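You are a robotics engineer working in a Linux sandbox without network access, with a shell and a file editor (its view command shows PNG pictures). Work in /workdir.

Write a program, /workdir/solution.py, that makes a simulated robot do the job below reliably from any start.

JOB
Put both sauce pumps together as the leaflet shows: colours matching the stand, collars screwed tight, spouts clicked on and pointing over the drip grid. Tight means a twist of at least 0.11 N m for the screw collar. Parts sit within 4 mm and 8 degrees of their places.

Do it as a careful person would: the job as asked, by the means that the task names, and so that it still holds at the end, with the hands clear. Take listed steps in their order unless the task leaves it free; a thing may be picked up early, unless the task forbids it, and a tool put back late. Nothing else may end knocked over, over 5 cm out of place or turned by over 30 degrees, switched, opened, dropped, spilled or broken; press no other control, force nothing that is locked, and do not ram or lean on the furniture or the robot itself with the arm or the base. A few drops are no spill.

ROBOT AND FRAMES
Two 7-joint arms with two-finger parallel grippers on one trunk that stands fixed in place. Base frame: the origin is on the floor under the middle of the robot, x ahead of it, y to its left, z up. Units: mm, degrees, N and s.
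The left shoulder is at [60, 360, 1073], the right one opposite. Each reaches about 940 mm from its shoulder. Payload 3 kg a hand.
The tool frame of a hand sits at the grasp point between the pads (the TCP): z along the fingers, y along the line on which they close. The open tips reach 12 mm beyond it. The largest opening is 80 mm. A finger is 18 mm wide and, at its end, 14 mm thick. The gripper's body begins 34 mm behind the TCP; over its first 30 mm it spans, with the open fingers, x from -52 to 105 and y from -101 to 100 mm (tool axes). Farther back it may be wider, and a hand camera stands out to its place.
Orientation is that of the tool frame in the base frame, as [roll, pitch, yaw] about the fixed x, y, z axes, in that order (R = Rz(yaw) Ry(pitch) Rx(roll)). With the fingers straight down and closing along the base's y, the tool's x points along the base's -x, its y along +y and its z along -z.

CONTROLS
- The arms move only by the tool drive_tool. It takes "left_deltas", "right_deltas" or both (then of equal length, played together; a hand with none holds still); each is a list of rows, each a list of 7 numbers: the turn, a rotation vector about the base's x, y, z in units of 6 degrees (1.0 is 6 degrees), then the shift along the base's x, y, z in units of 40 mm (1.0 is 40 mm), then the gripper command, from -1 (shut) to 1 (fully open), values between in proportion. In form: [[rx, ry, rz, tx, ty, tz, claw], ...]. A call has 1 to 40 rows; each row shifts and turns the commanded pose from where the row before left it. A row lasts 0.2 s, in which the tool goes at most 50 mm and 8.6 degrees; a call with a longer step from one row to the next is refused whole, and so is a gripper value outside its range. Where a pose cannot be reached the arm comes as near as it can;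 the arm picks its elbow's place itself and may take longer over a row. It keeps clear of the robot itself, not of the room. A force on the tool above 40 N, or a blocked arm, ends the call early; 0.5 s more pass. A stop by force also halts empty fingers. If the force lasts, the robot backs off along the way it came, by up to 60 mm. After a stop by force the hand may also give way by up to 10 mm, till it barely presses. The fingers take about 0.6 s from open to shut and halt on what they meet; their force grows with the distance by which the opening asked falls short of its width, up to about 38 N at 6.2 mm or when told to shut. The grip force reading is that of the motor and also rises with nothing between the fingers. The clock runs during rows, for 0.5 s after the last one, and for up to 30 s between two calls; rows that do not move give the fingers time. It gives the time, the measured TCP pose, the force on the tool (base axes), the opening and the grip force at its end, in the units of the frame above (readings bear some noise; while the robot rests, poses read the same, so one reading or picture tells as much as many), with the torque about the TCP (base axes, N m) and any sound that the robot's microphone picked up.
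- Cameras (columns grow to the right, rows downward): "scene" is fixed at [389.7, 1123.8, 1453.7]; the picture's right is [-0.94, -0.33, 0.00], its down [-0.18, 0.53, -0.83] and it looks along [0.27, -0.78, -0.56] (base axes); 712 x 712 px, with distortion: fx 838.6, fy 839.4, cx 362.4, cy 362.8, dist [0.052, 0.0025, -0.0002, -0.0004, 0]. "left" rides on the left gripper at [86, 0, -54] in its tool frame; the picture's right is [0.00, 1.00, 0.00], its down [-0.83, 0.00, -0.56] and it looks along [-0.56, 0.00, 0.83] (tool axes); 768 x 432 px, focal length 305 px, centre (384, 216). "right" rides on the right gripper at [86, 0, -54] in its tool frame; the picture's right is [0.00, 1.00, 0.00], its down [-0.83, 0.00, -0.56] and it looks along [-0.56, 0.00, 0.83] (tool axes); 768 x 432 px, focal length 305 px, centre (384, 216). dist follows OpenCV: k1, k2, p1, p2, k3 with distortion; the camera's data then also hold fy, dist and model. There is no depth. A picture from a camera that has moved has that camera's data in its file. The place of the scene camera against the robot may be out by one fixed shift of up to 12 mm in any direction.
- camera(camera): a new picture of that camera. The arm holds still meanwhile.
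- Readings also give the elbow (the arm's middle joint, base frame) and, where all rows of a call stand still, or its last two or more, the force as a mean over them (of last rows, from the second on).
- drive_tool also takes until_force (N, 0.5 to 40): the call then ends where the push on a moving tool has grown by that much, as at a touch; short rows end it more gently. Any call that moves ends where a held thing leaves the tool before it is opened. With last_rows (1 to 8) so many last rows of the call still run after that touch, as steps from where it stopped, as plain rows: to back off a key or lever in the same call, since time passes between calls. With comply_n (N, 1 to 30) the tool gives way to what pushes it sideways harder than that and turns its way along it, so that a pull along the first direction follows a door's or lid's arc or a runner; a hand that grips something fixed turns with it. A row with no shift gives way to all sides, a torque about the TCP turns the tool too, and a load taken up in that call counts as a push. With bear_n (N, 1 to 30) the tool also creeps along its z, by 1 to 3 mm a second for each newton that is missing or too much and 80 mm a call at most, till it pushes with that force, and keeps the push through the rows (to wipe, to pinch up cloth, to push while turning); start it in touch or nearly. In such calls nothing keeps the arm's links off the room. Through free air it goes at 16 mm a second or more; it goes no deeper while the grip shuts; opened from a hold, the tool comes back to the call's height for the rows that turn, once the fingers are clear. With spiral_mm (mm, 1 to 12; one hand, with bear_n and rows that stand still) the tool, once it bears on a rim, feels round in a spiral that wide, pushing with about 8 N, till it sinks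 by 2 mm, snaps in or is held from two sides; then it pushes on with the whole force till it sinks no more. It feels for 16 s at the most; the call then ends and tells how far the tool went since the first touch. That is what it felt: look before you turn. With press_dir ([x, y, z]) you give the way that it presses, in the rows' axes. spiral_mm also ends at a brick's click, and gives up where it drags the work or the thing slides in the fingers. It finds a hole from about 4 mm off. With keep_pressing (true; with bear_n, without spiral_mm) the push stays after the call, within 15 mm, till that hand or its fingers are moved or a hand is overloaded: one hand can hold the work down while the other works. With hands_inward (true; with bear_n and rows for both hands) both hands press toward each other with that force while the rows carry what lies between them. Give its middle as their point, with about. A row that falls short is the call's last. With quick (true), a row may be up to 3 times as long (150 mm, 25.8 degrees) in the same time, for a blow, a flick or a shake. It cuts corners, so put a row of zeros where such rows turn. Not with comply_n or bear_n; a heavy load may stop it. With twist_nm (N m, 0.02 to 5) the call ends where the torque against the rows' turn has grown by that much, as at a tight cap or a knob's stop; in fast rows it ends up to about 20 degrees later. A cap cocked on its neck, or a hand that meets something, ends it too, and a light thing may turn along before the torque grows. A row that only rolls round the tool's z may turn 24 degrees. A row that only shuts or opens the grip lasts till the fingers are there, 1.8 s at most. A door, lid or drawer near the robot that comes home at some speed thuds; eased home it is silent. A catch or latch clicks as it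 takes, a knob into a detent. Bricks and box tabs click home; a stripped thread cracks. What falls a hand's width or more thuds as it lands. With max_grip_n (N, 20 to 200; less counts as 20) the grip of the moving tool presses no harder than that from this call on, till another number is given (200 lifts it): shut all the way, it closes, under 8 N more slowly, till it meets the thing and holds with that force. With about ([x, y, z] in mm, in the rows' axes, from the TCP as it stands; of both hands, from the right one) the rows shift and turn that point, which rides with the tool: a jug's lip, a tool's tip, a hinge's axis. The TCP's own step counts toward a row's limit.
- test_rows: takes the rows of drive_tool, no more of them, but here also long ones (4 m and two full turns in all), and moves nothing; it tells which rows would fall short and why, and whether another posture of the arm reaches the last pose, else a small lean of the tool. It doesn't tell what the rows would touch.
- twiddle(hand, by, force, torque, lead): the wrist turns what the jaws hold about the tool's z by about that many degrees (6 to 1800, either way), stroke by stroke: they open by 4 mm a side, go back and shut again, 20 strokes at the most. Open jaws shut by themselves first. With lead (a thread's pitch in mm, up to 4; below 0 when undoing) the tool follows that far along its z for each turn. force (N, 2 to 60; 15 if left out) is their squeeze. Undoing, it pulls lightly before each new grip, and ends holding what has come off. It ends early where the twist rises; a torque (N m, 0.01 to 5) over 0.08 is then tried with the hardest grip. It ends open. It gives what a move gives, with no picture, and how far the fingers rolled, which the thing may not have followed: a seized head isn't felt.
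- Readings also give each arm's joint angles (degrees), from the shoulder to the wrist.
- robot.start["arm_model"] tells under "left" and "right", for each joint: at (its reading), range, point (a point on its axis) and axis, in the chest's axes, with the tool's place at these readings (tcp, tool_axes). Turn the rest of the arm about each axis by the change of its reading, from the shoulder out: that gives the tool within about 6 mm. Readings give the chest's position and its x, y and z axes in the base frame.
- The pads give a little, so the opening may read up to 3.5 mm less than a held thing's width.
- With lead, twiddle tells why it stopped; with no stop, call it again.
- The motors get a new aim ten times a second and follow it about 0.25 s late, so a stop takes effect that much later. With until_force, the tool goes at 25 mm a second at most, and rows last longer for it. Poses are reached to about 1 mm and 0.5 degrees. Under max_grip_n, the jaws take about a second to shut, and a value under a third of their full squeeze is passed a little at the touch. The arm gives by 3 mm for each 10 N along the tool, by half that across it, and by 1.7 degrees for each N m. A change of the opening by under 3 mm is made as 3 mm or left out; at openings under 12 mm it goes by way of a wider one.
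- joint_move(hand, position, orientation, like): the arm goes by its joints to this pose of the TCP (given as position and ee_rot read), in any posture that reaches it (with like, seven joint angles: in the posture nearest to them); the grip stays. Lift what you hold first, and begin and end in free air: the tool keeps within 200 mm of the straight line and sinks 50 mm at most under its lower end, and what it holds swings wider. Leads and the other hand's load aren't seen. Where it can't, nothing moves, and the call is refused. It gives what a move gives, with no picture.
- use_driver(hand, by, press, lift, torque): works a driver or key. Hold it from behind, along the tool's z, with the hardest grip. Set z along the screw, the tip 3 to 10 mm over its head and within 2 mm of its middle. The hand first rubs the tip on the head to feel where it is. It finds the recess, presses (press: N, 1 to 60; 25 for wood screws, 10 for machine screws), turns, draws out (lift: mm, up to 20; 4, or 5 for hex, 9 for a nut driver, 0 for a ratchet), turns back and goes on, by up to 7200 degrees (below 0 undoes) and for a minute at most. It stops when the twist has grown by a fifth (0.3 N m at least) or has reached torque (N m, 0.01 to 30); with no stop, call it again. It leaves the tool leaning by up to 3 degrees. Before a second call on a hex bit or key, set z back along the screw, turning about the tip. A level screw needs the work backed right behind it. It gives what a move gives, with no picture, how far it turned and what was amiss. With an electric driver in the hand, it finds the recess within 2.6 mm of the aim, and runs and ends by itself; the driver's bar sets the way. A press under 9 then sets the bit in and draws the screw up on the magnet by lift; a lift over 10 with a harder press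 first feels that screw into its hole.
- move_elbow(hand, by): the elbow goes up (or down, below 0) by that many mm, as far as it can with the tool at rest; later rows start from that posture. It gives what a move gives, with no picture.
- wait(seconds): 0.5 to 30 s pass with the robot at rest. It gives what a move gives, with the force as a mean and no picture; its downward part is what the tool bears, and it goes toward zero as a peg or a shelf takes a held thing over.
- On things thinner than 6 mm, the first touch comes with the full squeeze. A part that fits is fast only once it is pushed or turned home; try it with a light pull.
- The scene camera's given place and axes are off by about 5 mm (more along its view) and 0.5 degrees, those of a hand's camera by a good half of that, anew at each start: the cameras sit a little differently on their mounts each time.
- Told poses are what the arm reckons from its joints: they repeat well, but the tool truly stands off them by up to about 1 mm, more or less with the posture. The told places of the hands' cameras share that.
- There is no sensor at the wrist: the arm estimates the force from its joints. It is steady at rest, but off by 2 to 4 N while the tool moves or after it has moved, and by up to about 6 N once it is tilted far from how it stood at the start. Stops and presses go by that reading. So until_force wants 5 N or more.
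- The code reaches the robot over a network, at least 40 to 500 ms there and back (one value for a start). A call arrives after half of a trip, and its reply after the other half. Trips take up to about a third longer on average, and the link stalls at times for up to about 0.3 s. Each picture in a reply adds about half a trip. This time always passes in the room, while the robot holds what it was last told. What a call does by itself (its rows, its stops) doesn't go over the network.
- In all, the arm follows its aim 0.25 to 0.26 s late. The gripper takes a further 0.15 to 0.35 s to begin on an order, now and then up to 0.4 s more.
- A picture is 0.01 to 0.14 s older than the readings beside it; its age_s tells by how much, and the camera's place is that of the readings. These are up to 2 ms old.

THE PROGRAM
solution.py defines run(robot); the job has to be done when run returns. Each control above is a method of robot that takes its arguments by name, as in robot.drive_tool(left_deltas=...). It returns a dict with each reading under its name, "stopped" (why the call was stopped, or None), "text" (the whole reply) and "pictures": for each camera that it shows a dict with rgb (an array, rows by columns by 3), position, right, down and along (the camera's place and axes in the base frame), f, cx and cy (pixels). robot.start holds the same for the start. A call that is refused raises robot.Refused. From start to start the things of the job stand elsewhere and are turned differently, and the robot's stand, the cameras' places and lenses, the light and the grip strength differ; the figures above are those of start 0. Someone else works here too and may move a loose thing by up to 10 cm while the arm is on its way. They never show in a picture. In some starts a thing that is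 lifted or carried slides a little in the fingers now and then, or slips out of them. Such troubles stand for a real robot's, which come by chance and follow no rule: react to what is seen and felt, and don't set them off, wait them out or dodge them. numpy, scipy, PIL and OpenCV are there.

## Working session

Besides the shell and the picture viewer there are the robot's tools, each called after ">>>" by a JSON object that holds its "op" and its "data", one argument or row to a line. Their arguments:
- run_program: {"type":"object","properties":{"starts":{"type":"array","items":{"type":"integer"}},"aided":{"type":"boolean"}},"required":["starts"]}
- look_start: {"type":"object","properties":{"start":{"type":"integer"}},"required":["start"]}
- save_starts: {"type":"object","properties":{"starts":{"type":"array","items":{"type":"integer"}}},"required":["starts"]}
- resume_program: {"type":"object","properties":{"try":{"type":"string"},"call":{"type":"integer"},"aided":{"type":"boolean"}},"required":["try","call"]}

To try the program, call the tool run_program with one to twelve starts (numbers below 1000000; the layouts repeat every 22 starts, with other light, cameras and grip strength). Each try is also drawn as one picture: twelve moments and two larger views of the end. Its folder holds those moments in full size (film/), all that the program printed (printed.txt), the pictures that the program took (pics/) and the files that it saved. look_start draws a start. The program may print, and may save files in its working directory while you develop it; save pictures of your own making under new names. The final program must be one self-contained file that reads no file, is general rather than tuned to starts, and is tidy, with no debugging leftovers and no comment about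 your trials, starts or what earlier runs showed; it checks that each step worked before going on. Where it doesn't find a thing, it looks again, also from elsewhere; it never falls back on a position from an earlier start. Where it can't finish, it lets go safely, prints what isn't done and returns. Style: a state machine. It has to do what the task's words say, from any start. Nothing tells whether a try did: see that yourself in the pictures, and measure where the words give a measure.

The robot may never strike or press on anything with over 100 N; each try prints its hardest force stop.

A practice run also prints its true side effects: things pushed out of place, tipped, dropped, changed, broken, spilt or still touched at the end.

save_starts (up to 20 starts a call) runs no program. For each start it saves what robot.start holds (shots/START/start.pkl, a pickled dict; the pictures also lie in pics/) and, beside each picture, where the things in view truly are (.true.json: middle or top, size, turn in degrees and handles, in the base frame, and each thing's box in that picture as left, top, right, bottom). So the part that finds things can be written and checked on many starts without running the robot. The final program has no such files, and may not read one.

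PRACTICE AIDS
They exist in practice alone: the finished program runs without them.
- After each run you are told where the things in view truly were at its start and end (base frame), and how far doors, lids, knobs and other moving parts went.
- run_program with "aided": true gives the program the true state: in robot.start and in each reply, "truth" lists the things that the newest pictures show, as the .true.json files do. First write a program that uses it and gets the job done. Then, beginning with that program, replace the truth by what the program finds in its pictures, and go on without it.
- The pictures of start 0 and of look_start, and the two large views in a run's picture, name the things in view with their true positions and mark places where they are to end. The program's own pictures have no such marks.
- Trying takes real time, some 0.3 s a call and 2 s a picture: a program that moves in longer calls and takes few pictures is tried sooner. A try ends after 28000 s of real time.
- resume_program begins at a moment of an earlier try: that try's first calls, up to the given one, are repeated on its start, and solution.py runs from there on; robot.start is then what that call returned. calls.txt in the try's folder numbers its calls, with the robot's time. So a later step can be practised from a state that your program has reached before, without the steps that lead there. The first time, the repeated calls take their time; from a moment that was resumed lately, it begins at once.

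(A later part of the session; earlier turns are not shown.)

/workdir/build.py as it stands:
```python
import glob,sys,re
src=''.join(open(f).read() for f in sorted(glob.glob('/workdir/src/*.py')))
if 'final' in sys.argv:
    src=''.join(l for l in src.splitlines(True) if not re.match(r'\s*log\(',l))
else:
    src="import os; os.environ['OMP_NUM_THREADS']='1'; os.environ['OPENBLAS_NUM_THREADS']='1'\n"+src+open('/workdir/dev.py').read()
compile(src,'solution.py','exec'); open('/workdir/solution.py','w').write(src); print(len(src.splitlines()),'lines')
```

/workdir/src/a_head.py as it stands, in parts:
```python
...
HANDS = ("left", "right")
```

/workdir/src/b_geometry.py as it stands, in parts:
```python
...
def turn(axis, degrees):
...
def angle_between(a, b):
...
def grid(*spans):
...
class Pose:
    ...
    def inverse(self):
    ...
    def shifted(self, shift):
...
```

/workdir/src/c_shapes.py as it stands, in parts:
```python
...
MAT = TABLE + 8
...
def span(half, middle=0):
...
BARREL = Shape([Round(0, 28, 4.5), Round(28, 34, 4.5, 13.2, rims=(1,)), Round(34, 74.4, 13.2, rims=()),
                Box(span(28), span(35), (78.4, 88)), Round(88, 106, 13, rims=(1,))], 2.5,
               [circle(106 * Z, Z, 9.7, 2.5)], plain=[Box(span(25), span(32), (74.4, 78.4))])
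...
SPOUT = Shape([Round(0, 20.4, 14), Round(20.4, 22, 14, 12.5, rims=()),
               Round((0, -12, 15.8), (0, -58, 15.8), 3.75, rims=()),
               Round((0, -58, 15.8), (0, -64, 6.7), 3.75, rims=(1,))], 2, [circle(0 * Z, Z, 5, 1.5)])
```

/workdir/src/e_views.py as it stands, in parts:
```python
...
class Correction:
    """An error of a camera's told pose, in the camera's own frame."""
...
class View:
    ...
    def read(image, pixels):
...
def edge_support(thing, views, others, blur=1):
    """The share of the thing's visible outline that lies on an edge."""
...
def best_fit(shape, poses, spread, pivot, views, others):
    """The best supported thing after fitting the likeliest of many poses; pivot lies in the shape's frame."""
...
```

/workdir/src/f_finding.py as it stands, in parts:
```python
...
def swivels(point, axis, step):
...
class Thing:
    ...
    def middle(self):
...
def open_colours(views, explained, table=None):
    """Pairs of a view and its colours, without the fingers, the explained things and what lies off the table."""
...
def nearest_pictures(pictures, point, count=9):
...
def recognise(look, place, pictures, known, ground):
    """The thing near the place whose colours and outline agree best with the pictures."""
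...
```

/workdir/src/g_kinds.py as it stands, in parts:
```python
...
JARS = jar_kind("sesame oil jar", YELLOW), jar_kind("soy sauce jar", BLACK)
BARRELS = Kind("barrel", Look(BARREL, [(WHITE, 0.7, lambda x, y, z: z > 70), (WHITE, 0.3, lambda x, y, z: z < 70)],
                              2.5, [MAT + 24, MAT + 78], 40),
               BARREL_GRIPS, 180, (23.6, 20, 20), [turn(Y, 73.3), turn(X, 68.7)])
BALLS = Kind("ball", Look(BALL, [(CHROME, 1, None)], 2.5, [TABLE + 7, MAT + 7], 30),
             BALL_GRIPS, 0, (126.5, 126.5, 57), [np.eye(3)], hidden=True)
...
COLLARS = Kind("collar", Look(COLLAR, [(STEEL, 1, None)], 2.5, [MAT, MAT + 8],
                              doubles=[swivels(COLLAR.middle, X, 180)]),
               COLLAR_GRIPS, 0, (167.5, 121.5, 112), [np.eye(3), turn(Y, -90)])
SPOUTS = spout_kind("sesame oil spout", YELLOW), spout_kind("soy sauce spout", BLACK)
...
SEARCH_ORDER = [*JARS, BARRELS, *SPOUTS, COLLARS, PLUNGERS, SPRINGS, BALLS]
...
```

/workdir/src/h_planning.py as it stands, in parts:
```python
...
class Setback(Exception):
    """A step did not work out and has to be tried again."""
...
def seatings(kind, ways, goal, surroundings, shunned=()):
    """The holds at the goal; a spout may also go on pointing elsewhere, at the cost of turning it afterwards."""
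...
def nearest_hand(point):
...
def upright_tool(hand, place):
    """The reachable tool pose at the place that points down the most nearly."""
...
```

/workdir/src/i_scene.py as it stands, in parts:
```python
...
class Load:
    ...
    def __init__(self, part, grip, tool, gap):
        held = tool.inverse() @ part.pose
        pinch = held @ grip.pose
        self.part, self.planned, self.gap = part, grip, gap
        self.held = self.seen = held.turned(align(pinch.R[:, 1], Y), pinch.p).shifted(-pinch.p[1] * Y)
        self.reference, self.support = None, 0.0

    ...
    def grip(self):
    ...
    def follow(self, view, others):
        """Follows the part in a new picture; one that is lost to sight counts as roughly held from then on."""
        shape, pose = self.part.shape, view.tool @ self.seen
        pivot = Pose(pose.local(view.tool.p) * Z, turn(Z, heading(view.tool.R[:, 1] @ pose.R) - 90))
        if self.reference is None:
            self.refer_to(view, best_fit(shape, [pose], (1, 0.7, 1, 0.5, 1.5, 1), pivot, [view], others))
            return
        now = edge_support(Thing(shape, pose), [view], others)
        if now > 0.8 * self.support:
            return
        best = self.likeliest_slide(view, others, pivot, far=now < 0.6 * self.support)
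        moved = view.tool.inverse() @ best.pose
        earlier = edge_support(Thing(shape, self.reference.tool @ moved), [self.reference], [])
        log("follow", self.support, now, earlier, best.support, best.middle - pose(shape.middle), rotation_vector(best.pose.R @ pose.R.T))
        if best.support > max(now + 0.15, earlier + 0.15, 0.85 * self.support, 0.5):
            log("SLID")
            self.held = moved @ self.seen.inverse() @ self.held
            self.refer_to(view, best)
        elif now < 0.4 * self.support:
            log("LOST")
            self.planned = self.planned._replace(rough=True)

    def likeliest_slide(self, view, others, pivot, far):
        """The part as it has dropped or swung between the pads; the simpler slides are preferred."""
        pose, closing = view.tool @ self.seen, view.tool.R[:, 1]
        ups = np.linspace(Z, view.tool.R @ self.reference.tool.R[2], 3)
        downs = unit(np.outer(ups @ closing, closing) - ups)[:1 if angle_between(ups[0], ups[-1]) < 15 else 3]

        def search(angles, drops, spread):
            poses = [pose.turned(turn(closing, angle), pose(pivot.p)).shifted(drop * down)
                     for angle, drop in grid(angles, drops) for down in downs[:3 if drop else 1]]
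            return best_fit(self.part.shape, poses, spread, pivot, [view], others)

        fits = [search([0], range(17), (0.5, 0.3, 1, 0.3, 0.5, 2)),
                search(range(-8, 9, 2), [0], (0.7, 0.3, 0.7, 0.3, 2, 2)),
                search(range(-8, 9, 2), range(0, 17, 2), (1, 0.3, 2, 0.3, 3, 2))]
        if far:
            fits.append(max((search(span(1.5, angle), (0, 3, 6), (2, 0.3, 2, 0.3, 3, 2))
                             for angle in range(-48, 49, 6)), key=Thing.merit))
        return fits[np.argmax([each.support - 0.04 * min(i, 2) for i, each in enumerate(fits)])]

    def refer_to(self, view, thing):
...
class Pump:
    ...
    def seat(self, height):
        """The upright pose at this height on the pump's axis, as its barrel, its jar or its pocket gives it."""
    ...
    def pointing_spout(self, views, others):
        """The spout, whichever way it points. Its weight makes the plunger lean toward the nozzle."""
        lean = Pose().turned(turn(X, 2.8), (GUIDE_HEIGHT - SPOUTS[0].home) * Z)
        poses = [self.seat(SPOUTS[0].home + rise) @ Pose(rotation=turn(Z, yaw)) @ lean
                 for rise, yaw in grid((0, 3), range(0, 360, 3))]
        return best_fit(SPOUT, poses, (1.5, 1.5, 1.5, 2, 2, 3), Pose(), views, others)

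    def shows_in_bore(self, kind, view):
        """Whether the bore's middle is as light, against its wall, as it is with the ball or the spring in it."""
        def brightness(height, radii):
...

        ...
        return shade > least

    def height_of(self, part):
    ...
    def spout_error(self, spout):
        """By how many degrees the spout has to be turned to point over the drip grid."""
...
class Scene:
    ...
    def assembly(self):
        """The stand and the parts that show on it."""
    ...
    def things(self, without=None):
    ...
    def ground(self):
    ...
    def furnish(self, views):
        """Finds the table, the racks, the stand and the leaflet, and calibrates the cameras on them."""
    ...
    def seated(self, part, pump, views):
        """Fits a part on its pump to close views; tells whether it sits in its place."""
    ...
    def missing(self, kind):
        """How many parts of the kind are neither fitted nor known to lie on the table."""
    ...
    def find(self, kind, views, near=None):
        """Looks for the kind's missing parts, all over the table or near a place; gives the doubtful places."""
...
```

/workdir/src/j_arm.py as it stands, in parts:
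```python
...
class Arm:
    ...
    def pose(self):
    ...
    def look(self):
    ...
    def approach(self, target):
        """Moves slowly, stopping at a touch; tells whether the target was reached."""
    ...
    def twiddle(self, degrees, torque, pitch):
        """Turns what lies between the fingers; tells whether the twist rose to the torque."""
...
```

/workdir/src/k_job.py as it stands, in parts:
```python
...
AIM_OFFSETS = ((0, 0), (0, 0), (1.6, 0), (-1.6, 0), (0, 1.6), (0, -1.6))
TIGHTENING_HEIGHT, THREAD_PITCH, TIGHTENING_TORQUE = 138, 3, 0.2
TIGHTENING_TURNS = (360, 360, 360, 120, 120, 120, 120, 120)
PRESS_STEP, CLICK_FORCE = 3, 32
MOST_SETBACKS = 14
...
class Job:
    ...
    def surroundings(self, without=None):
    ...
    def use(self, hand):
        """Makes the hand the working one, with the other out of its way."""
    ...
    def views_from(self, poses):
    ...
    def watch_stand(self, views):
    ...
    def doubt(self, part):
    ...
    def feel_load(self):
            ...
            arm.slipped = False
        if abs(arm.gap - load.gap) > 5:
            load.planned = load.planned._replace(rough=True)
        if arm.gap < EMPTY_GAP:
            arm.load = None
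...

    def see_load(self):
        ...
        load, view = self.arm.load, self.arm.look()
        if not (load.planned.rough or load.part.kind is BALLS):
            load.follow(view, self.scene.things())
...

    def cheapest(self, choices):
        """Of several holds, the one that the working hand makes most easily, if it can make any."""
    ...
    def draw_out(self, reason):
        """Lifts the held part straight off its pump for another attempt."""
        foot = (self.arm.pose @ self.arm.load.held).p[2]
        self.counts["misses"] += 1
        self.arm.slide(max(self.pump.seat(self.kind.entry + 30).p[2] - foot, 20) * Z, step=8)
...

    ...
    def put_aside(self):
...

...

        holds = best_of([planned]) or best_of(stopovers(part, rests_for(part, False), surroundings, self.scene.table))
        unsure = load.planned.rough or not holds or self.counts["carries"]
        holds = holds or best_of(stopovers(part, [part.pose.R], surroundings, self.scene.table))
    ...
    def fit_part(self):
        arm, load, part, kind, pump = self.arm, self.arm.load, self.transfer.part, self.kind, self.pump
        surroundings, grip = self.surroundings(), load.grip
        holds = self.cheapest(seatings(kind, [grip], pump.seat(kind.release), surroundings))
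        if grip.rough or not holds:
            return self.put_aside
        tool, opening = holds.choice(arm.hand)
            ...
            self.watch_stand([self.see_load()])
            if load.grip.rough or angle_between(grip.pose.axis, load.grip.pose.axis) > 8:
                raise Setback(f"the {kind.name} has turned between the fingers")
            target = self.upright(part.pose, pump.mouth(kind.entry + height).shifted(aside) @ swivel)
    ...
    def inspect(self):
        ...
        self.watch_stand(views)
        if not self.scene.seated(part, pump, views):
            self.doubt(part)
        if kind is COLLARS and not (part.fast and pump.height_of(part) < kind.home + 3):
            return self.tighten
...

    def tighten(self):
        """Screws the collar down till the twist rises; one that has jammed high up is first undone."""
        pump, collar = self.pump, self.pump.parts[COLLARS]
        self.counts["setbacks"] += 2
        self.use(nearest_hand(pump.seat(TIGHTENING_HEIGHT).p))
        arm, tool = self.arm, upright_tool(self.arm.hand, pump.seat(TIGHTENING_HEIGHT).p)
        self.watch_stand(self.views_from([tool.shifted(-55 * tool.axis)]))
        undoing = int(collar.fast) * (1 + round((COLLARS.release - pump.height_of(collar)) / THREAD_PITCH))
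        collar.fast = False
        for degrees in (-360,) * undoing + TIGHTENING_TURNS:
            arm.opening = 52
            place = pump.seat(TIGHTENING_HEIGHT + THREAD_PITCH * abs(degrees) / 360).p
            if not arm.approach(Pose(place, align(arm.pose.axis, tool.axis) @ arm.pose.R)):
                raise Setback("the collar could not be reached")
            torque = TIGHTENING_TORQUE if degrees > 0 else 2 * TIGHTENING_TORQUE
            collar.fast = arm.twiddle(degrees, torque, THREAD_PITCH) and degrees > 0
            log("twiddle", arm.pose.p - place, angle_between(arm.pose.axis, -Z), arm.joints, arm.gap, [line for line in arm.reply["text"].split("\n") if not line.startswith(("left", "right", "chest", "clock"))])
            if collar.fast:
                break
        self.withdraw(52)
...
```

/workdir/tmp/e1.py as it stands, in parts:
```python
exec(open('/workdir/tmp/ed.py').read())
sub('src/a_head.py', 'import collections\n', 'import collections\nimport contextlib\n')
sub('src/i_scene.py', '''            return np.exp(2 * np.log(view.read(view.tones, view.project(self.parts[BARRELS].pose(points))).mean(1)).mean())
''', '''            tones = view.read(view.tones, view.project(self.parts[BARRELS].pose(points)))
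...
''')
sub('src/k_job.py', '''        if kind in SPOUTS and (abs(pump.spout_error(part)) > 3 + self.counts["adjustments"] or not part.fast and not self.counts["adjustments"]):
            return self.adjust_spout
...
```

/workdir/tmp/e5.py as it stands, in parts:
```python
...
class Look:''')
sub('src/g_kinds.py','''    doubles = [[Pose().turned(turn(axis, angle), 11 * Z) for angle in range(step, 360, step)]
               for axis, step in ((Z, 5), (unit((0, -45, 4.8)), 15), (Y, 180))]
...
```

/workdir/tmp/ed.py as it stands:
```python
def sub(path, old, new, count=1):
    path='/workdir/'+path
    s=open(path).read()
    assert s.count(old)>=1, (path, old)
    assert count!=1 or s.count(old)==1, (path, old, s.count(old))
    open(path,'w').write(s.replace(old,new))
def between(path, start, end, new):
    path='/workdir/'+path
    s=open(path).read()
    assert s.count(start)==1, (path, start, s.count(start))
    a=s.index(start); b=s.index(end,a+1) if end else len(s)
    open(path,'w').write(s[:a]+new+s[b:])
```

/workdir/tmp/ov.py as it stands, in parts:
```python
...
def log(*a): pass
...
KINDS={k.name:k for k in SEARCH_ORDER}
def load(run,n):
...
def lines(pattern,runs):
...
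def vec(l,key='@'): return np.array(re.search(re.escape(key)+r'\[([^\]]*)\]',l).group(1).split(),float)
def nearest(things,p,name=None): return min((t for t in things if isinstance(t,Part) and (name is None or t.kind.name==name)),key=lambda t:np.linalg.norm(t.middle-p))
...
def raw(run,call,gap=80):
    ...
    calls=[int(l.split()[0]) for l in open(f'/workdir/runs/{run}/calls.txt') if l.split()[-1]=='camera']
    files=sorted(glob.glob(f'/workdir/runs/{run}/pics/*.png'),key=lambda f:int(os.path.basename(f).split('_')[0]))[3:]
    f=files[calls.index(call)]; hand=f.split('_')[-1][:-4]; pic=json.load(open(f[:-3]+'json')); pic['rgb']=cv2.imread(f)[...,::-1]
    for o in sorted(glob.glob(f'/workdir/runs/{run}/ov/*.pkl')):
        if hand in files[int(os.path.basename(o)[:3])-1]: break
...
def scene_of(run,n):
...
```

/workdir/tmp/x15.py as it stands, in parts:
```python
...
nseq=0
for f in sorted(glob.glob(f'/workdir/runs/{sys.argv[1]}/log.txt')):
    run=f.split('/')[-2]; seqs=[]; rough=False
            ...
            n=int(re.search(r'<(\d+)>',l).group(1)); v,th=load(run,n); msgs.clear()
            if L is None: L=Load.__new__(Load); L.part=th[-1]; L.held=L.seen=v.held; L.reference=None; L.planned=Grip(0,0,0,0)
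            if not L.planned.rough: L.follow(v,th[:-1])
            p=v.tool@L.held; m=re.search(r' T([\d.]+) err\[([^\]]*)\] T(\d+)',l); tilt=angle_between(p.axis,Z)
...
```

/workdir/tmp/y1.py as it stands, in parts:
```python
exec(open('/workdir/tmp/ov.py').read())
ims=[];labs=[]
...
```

```bash
cd /workdir && cat > tmp/y3.py <<'EOF'
# survey detection replay for one kind: y3.py RUNGLOB kindregex reps
exec(open('/workdir/tmp/ov.py').read())
import time
cv2.setNumThreads(1); t0=time.time(); low=n=0
for f in sorted(glob.glob(f'/workdir/runs/{sys.argv[1]}/log.txt')):
    run=f.split('/')[-2]
    mounts={h:Correction([3,3,5,.3,.3,.3]) for h in HANDS}
    files=sorted(glob.glob(f'/workdir/runs/{run}/pics/*.png'),key=lambda f:int(os.path.basename(f).split('_')[0]))[3:]
    d=pickle.load(open(sorted(glob.glob(f'/workdir/runs/{run}/ov/*.pkl'))[0],'rb')); cit=Pose(*d['tool']).inverse()@Pose(*d['told'])
    V=[]
    for g in files[:21]:
        pic=json.load(open(g[:-3]+'json')); pic['rgb']=cv2.imread(g)[...,::-1]; V.append(View(pic,mounts[g.split('_')[-1][:-4]],cit,80))
    sc=Scene(); sc.furnish(V); out=[]
    for kind in SEARCH_ORDER:
        if re.search(sys.argv[2],kind.name):
            res=[]
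            for rep in range(int(sys.argv[3])):
                keep=list(sc.loose); sc.find(kind,V); new=sorted(sc.loose[len(keep):],key=lambda p:p.middle[1]); sc.loose=keep
                res.append([round(edge_support(p,[v for v,_ in nearest_pictures([(v,0) for v in V],p.middle)],sc.things()),2) for p in new]); n+=1
                low+=min(res[-1]+[1])<0.68 or len(new)<sc.missing(kind)
            out.append((kind.name,res)); sc.loose+=new; break
        sc.find(kind,V)
    print(run,out,flush=True)
print(low,n,time.time()-t0)
EOF
(python tmp/y3.py '025_start23[23]' barrel 6 > tmp/o1.txt & python tmp/y3.py '025_start24[2]' barrel 6 > tmp/o2.txt;  python tmp/y3.py '024_start230' barrel 6 >> tmp/o2.txt; wait); cat tmp/o1.txt tmp/o2.txt; grep -h "found barrel" runs/02[45]_*/log.txt -H | awk '$(NF-1)<0.7' | cut -c1-150
```

```text
025_start232 [('barrel', [[0.81, 0.82], [0.81, 0.83], [0.81, 0.82], [0.81, 0.83], [0.81, 0.82], [0.81, 0.82]])]
025_start233 [('barrel', [[0.78, 0.9], [0.78, 0.9], [0.79, 0.9], [0.78, 0.9], [0.78, 0.9], [0.78, 0.9]])]
0 12 54.156399726867676
025_start242 [('barrel', [[0.79, 0.82], [0.79, 0.82], [0.79, 0.82], [0.79, 0.82], [0.79, 0.82], [0.79, 0.82]])]
0 6 29.56413960456848
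024_start230 [('barrel', [[0.83, 0.81], [0.83, 0.81], [0.83, 0.62], [0.84, 0.81], [0.83, 0.81], [0.83, 0.81]])]
1 6 26.27175235748291
runs/024_start226/log.txt:71 #44 found barrel@[832.6 414.  774.7] T85.5 0.66 0.12
runs/024_start230/log.txt:66 #44 found barrel@[758.7 635.  785.6] T107.5 0.62 0.19
runs/025_start233/log.txt:60 #44 found barrel@[ 868.5 -120.2  768.4] T73.0 0.53 0.13
runs/025_start242/log.txt:67 #44 found barrel@[784.3 -14.  785.2] T106.8 0.55 0.16
```

```bash
cd /workdir && cat > tmp/e2.py <<'EOF'
exec(open('/workdir/tmp/ed.py').read())
sub('src/g_kinds.py', '''                              2.5, [MAT + 24, MAT + 78], 40),
''', '''                              2.5, [MAT + 24, MAT + 78], 40,
                              doubles=[swivels(83.2 * Z, X, 180), swivels(0 * Z, Z, 6)[:29]]),
''')
EOF
python tmp/e2.py; cat > tmp/y4.py <<'EOF'
exec(open('/workdir/tmp/ov.py').read())
cv2.setNumThreads(1)
for run,n,p in (('025_start242',46,(784,-14,785)),('024_start230',57,(758,635,785)),('025_start233',38,(868,-120,768)),('024_start226',50,(832,414,774)))[int(sys.argv[1])::2]:
    mounts={h:Correction([3,3,5,.3,.3,.3]) for h in HANDS}
    files=sorted(glob.glob(f'/workdir/runs/{run}/pics/*.png'),key=lambda f:int(os.path.basename(f).split('_')[0]))[3:]
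    d=pickle.load(open(sorted(glob.glob(f'/workdir/runs/{run}/ov/*.pkl'))[0],'rb')); cit=Pose(*d['tool']).inverse()@Pose(*d['told'])
    V=[]
    for g in files[:21]:
        pic=json.load(open(g[:-3]+'json')); pic['rgb']=cv2.imread(g)[...,::-1]; V.append(View(pic,mounts[g.split('_')[-1][:-4]],cit,80))
    sc=Scene(); sc.furnish(V)
    for k in JARS: sc.find(k,V)
    v,th=load(run,n); wrong=nearest(th,np.array(p),'barrel').pose
    print(run,wrong(BARREL.middle),wrong.R[2].round(2)*100)
    keep=poses_near; poses_near=lambda *a:[wrong]
    pics=open_colours(V,sc.leaflets+sc.assembly()+sc.loose,sc.table)
    for rep in range(4):
        t=recognise(BARRELS.look,np.array(p[:2]),pics,sc.things(),sc.ground()); print('  ',t.middle,t.pose.R[2]*100,round(t.support,2),round(t.likeness,2))
    poses_near=keep
EOF
(python tmp/y4.py 0 > tmp/o1.txt & python tmp/y4.py 1 > tmp/o2.txt; wait); cat tmp/o1.txt tmp/o2.txt
```

```text
025_start242 [784.  -13.3 785.2] [ 96.   1. -29.]
   [834.1  15.6 768.2] [-95.6   0.3  29.2] 0.8 0.46
   [834.1  15.6 768.2] [-95.6   0.3  29.2] 0.8 0.46
   [834.1  15.6 768.2] [-95.6   0.3  29.2] 0.8 0.46
   [834.1  15.6 768.2] [-95.6   0.3  29.2] 0.8 0.46
025_start233 [ 867.6 -120.3  768.4] [-26. -92.  29.]
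   [ 868.7 -120.3  767.9] [-95.4  -0.3  30. ] 0.79 0.41
   [ 868.7 -120.3  767.9] [-95.4  -0.3  30. ] 0.79 0.41
   [ 868.7 -120.3  767.9] [-95.4  -0.3  30. ] 0.79 0.41
   [ 868.7 -120.3  767.9] [-95.4  -0.3  30. ] 0.79 0.41
024_start230 [759.4 632.8 785.6] [ 95.  -1. -30.]
   [806.  666.9 767.2] [-94.7  -0.1  32.2] 0.84 0.41
   [806.  666.9 767.2] [-94.7  -0.1  32.2] 0.84 0.41
   [806.  666.9 767.2] [-94.7  -0.1  32.2] 0.84 0.41
   [806.  666.9 767.2] [-94.7  -0.1  32.2] 0.84 0.41
024_start226 [832.1 413.6 774.6] [-23. -97.   8.]
   [832.7 414.  774.7] [-99.8   0.4   6.7] 0.87 0.36
   [832.7 414.  774.7] [-99.8   0.4   6.7] 0.87 0.36
   [832.7 414.  774.7] [-99.8   0.4   6.7] 0.87 0.36
   [832.7 414.  774.7] [-99.8   0.4   6.7] 0.87 0.36
```

```bash
cd /workdir && cat > tmp/e3.py <<'EOF'
exec(open('/workdir/tmp/ed.py').read())
between('src/i_scene.py', '''        poses = [self.seat(SPOUTS[0].home + rise)''', '''    def shows_in_bore''', '''        sectors = [[self.seat(SPOUTS[0].home + rise) @ Pose(rotation=turn(Z, first + yaw)) @ lean
                    for rise, yaw in grid((0, 3), range(0, 30, 3))] for first in range(0, 360, 30)]
        return max((best_fit(SPOUT, poses, (1.5, 1.5, 1.5, 2, 2, 3), Pose(), views, others) for poses in sectors),
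                   key=Thing.merit)

''')
sub('src/i_scene.py', '''        self.part, self.planned, self.gap = part, grip, gap
''', '''        self.part, self.planned, self.gap, self.unsure = part, grip, gap, grip.rough
''')
sub('src/i_scene.py', '''one that is lost to sight counts as roughly held from then on."""''', '''the hold is unsure once the part has swung or is lost to sight."""''')
sub('src/i_scene.py', '''            self.refer_to(view, best)
        elif now < 0.4 * self.support:
            log("LOST")
            self.planned = self.planned._replace(rough=True)
''', '''            self.unsure = angle_between(self.held.R[2], self.planned.pose.axis) > 8
            self.refer_to(view, best)
        elif now < 0.4 * self.support:
            log("LOST")
            self.unsure = True
''')
sub('src/i_scene.py', '''        if far:
            fits.append(max((search(span(1.5, angle), (0, 3, 6), (2, 0.3, 2, 0.3, 3, 2))
                             for angle in range(-48, 49, 6)), key=Thing.merit))
''', '''        if far:
            lever = pose.R @ (self.part.kind.look.bulk - pivot.p)
            hanging = np.degrees(np.arctan2(np.cross(lever, downs) @ closing, downs @ lever))
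            swings = [angle for angle in range(-48, 49, 6) if min(0, *hanging) <= angle <= max(0, *hanging)]
            fits.append(max((search(span(1.5, angle), (0, 3, 6), (2, 0.3, 2, 0.3, 3, 2)) for angle in swings),
                            key=Thing.merit))
''')
sub('src/i_scene.py', '''"""The part as it has dropped or swung between the pads; the simpler slides are preferred."""''', '''"""The part as its weight has made it drop or swing between the pads; the simpler slides are preferred."""''')
sub('src/k_job.py', '''        if abs(arm.gap - load.gap) > 5:
            load.planned = load.planned._replace(rough=True)
''', '''        load.unsure |= abs(arm.gap - load.gap) > 5
''')
sub('src/k_job.py', 'if not (load.planned.rough or load.part.kind is BALLS):', 'if not (load.unsure or load.part.kind is BALLS):')
sub('src/k_job.py', 'unsure = load.planned.rough or not holds or self.counts["carries"]', 'unsure = load.unsure or not holds or self.counts["carries"]')
sub('src/k_job.py', '''        surroundings, grip = self.surroundings(), load.grip
        holds = self.cheapest(seatings(kind, [grip], pump.seat(kind.release), surroundings))
        if grip.rough or not holds:
''', '''        surroundings = self.surroundings()
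        holds = self.cheapest(seatings(kind, [load.grip], pump.seat(kind.release), surroundings))
        if load.unsure or not holds:
''')
sub('src/k_job.py', '''            if load.grip.rough or angle_between(grip.pose.axis, load.grip.pose.axis) > 8:
''', '''            if load.unsure:
''')
sub('src/k_job.py', '''        """Lifts the held part straight off its pump for another attempt."""
        foot = (self.arm.pose @ self.arm.load.held).p[2]
''', '''        """Lifts the held part straight off its pump. The touch may have turned any but a jar between the pads."""
        foot = (self.arm.pose @ self.arm.load.held).p[2]
        self.arm.load.unsure |= self.kind not in JARS
''')
sub('src/k_job.py', '''TIGHTENING_HEIGHT, THREAD_PITCH, TIGHTENING_TORQUE = 138, 3, 0.2
TIGHTENING_TURNS = (360, 360, 360, 120, 120, 120, 120, 120)
''', '''TIGHTENING_HEIGHT, THREAD_PITCH, TIGHTENING_TORQUE = 139, 3, 0.2
LONGEST_STROKE, MOST_TURNS = 120, 5
''')
between('src/k_job.py', '''        """Screws the collar down till''', '''            log("twiddle"''', '''        """Screws the collar down till the twist rises; one that has jammed high up is first undone.

        A leaning hand makes short strokes, as long ones would lever the barrel out of its jar."""
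        pump, collar, place = self.pump, self.pump.parts[COLLARS], self.pump.seat(TIGHTENING_HEIGHT).p
        self.counts["setbacks"] += 2
        self.use(nearest_hand(place))
        arm, tool = self.arm, upright_tool(self.arm.hand, place)
        self.watch_stand(self.views_from([tool.shifted(-55 * tool.axis)]))
        stroke = LONGEST_STROKE / max(round(angle_between(tool.axis, -Z)), 1)
        undoing = int(collar.fast) * (1 + (COLLARS.release - pump.height_of(collar)) / THREAD_PITCH)
        collar.fast = False
        for degrees in [-stroke] * round(undoing * 360 / stroke) + [stroke] * round(MOST_TURNS * 360 / stroke):
            arm.opening = 52
            if not arm.approach(Pose(pump.seat(TIGHTENING_HEIGHT).p, tool.R @ turn(Z, -degrees / 2))):
                raise Setback("the collar could not be reached")
            torque = TIGHTENING_TORQUE if degrees > 0 else 2 * TIGHTENING_TORQUE
            collar.fast = arm.twiddle(degrees, torque, THREAD_PITCH) and degrees > 0
''')
EOF
python tmp/e3.py; grep -n "class Pose" -A45 src/b_geometry.py | head -70; cat > tmp/y5.py <<'EOF'
exec(open('/workdir/tmp/ov.py').read())
cv2.setNumThreads(1)
import time; t0=time.time()
out=[]
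for run,l,ns in lines(' inspect '+sys.argv[1],'02[45]_*'):
    sc=scene_of(run,ns[0]); V=[load(run,n)[0] for n in ns]; p=vec(l)
    name=re.search(r'inspect ([a-z ]+)@',l).group(1); kind=KINDS[name]
    pump=min((q for q in sc.pumps if kind in q.parts),key=lambda q:np.linalg.norm(q.parts[kind].middle-p))
    old=float(re.search(r'T[\d.]+ ([\d.]+)',l).group(1))
    if kind in SPOUTS:
        b=pump.pointing_spout(V,sc.things(pump.parts[kind])); e=float(re.search(r'\] (-?[\d.]+) <',l).group(1))
        if abs(b.support-old)>.04 or abs(pump.spout_error(b)-e)>1.5: print(run,ns,old,e,round(b.support,2),round(pump.spout_error(b),1),flush=True)
    else:
        b=pump.parts[BARRELS]; ok=sc.seated(b,pump,V); out.append((round(edge_support(b,V,sc.things()),2),ok,run[-3:],ns[0]))
print(sorted(out)[:14],len(out),time.time()-t0)
EOF
(python tmp/y5.py '[a-z ]*spout@' > tmp/o1.txt & python tmp/y5.py collar@ > tmp/o2.txt; wait); cat tmp/o1.txt tmp/o2.txt
```

```text
46:class Pose:
47-    def __init__(self, position=(0, 0, 0), rotation=np.eye(3)):
48-        self.p = np.array(position, float)
49-        self.R = np.array(rotation, float)
50-
51-    def __matmul__(self, other):
52-        return Pose(self(other.p), self.R @ other.R)
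53-
54-    def __call__(self, points):
55-        return np.asarray(points, float) @ self.R.T + self.p
56-
57-    def local(self, points):
58-        return (np.asarray(points, float) - self.p) @ self.R
59-
60-    def inverse(self):
61-        return Pose(-self.R.T @ self.p, self.R.T)
62-
63-    def shifted(self, shift):
64-        return Pose(self.p + shift, self.R)
65-
66-    def turned(self, rotation, about):
67-        return Pose(about + rotation @ (self.p - about), rotation @ self.R)
68-
69-    @property
70-    def axis(self):
71-        return self.R[:, 2]
72-
73-
74-def placed(points, places, rotations):
75-    """The points of one body at each of many poses."""
76-    return points @ rotations.transpose(0, 2, 1) + places[:, None]
77-
78-
79-def line(a, b, step):
80-    """Evenly spaced samples of a straight edge: rows of point and tangent."""
81-    a, b = np.asarray(a, float), np.asarray(b, float)
82-    count = max(2, round(np.linalg.norm(b - a) / step + 0.01))
83-    share = (np.arange(count)[:, None] + 0.75) / (count + 0.5)
84-    return np.hstack([a + share * (b - a), np.tile(unit(b - a), (count, 1))])
85-
86-
87-def polygon(corners, step):
88-    return np.vstack([line(a, b, step) for a, b in zip(corners, np.roll(corners, -1, 0))])
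89-
90-
91-def rectangle(x, y, z, step):
024_start222 [137, 138] 0.76 1.14 0.72 0.9
024_start222 [147, 148] 0.84 0.63 0.78 0.7
024_start223 [146, 147] 0.79 1.5 0.73 1.7
024_start226 [155, 156] 0.83 1.74 0.78 1.6
024_start227 [196, 197] 0.79 1.76 0.74 2.0
024_start228 [170, 171] 0.78 -0.13 0.73 -0.2
024_start229 [150, 151] 0.87 0.39 0.83 0.4
024_start231 [134, 135] 0.86 0.85 0.81 1.0
024_start231 [147, 148] 0.81 0.55 0.75 0.6
025_start233 [159, 160] 0.85 3.14 0.79 3.2
025_start233 [172, 173] 0.88 -0.55 0.82 -0.6
025_start235 [148, 149] 0.87 90.47 0.8 90.5
025_start236 [141, 142] 0.88 0.51 0.83 0.6
025_start236 [151, 152] 0.88 1.25 0.82 1.4
025_start238 [134, 135] 0.73 -68.11 0.83 1.1
025_start240 [131, 132] 0.89 2.04 0.85 2.0
025_start240 [141, 142] 0.87 2.38 0.83 2.4
025_start241 [143, 144] 0.8 4.07 0.76 3.9
025_start241 [146, 147] 0.84 0.2 0.8 0.2
025_start241 [156, 157] 0.84 0.01 0.78 -0.1
025_start242 [132, 133] 0.84 2.2 0.8 2.1
025_start242 [140, 141] 0.63 86.55 0.83 1.6
025_start242 [145, 146] 0.82 2.3 0.78 2.1
025_start243 [126, 127] 0.87 -1.28 0.82 -1.4
[] 0 252.25761532783508
[(0.41, False, '238', 112), (0.44, False, '238', 114), (0.72, True, '222', 126), (0.73, True, '227', 164), (0.74, True, '223', 125), (0.74, True, '228', 145), (0.75, True, '225', 136), (0.75, True, '227', 167), (0.75, True, '240', 109), (0.76, True, '220', 104), (0.77, True, '225', 139), (0.78, True, '220', 115), (0.78, True, '220', 118), (0.78, True, '225', 125)] 89 19.37669587135315
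```

```bash
cd /workdir && cat > tmp/e4.py <<'EOF'
exec(open('/workdir/tmp/ed.py').read())
sub('src/k_job.py', '''        if not self.scene.seated(part, pump, views):
            self.doubt(part)
''', '''        if not all(self.scene.seated(each, pump, views) for each in [part] + [pump.parts.get(BARRELS)] * (kind is COLLARS)):
            self.doubt(part)
''')
sub('src/k_job.py', '''        if not all(self.scene.seated(each, pump, views) for each in [part] + [pump.parts.get(BARRELS)] * (kind is COLLARS)):
''', '''        checked = [pump.parts[BARRELS], part] if kind is COLLARS else [part]
        if not all(self.scene.seated(each, pump, views) for each in checked):
''')
EOF
python tmp/e4.py; sed -i 's/L.planned=Grip(0,0,0,0)/L.planned=Grip(v.held.inverse(),0,0,0); L.unsure=False/; s/L\.planned\.rough/L.unsure/g' tmp/x15.py; (python tmp/x15.py '024_*' > tmp/o1.txt & python tmp/x15.py '025_*' > tmp/o2.txt; wait); cat tmp/o1.txt tmp/o2.txt; python build.py final; awk 'length>120' solution.py; python build.py
```

```text
024_start224 barrel 43 d0T75 d12T22L d12T17L d21T17L
024_start229 plunger 103 d0T90 d2T8L d2T8L d1T8L d1T2L d1T2L d1T2L
25 26.323674201965332
025_start237 spring 93 d0T0 d8T0 d8T31 d8T30 d8T30 d8T31 d8T31
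025_start239 spring 92 d0T91 d3T0 d3T0 d3T0
025_start241 plunger 112 d0T0 d0T0 d0T0 d11T0
20 18.011985540390015
2224 lines
2329 lines
```

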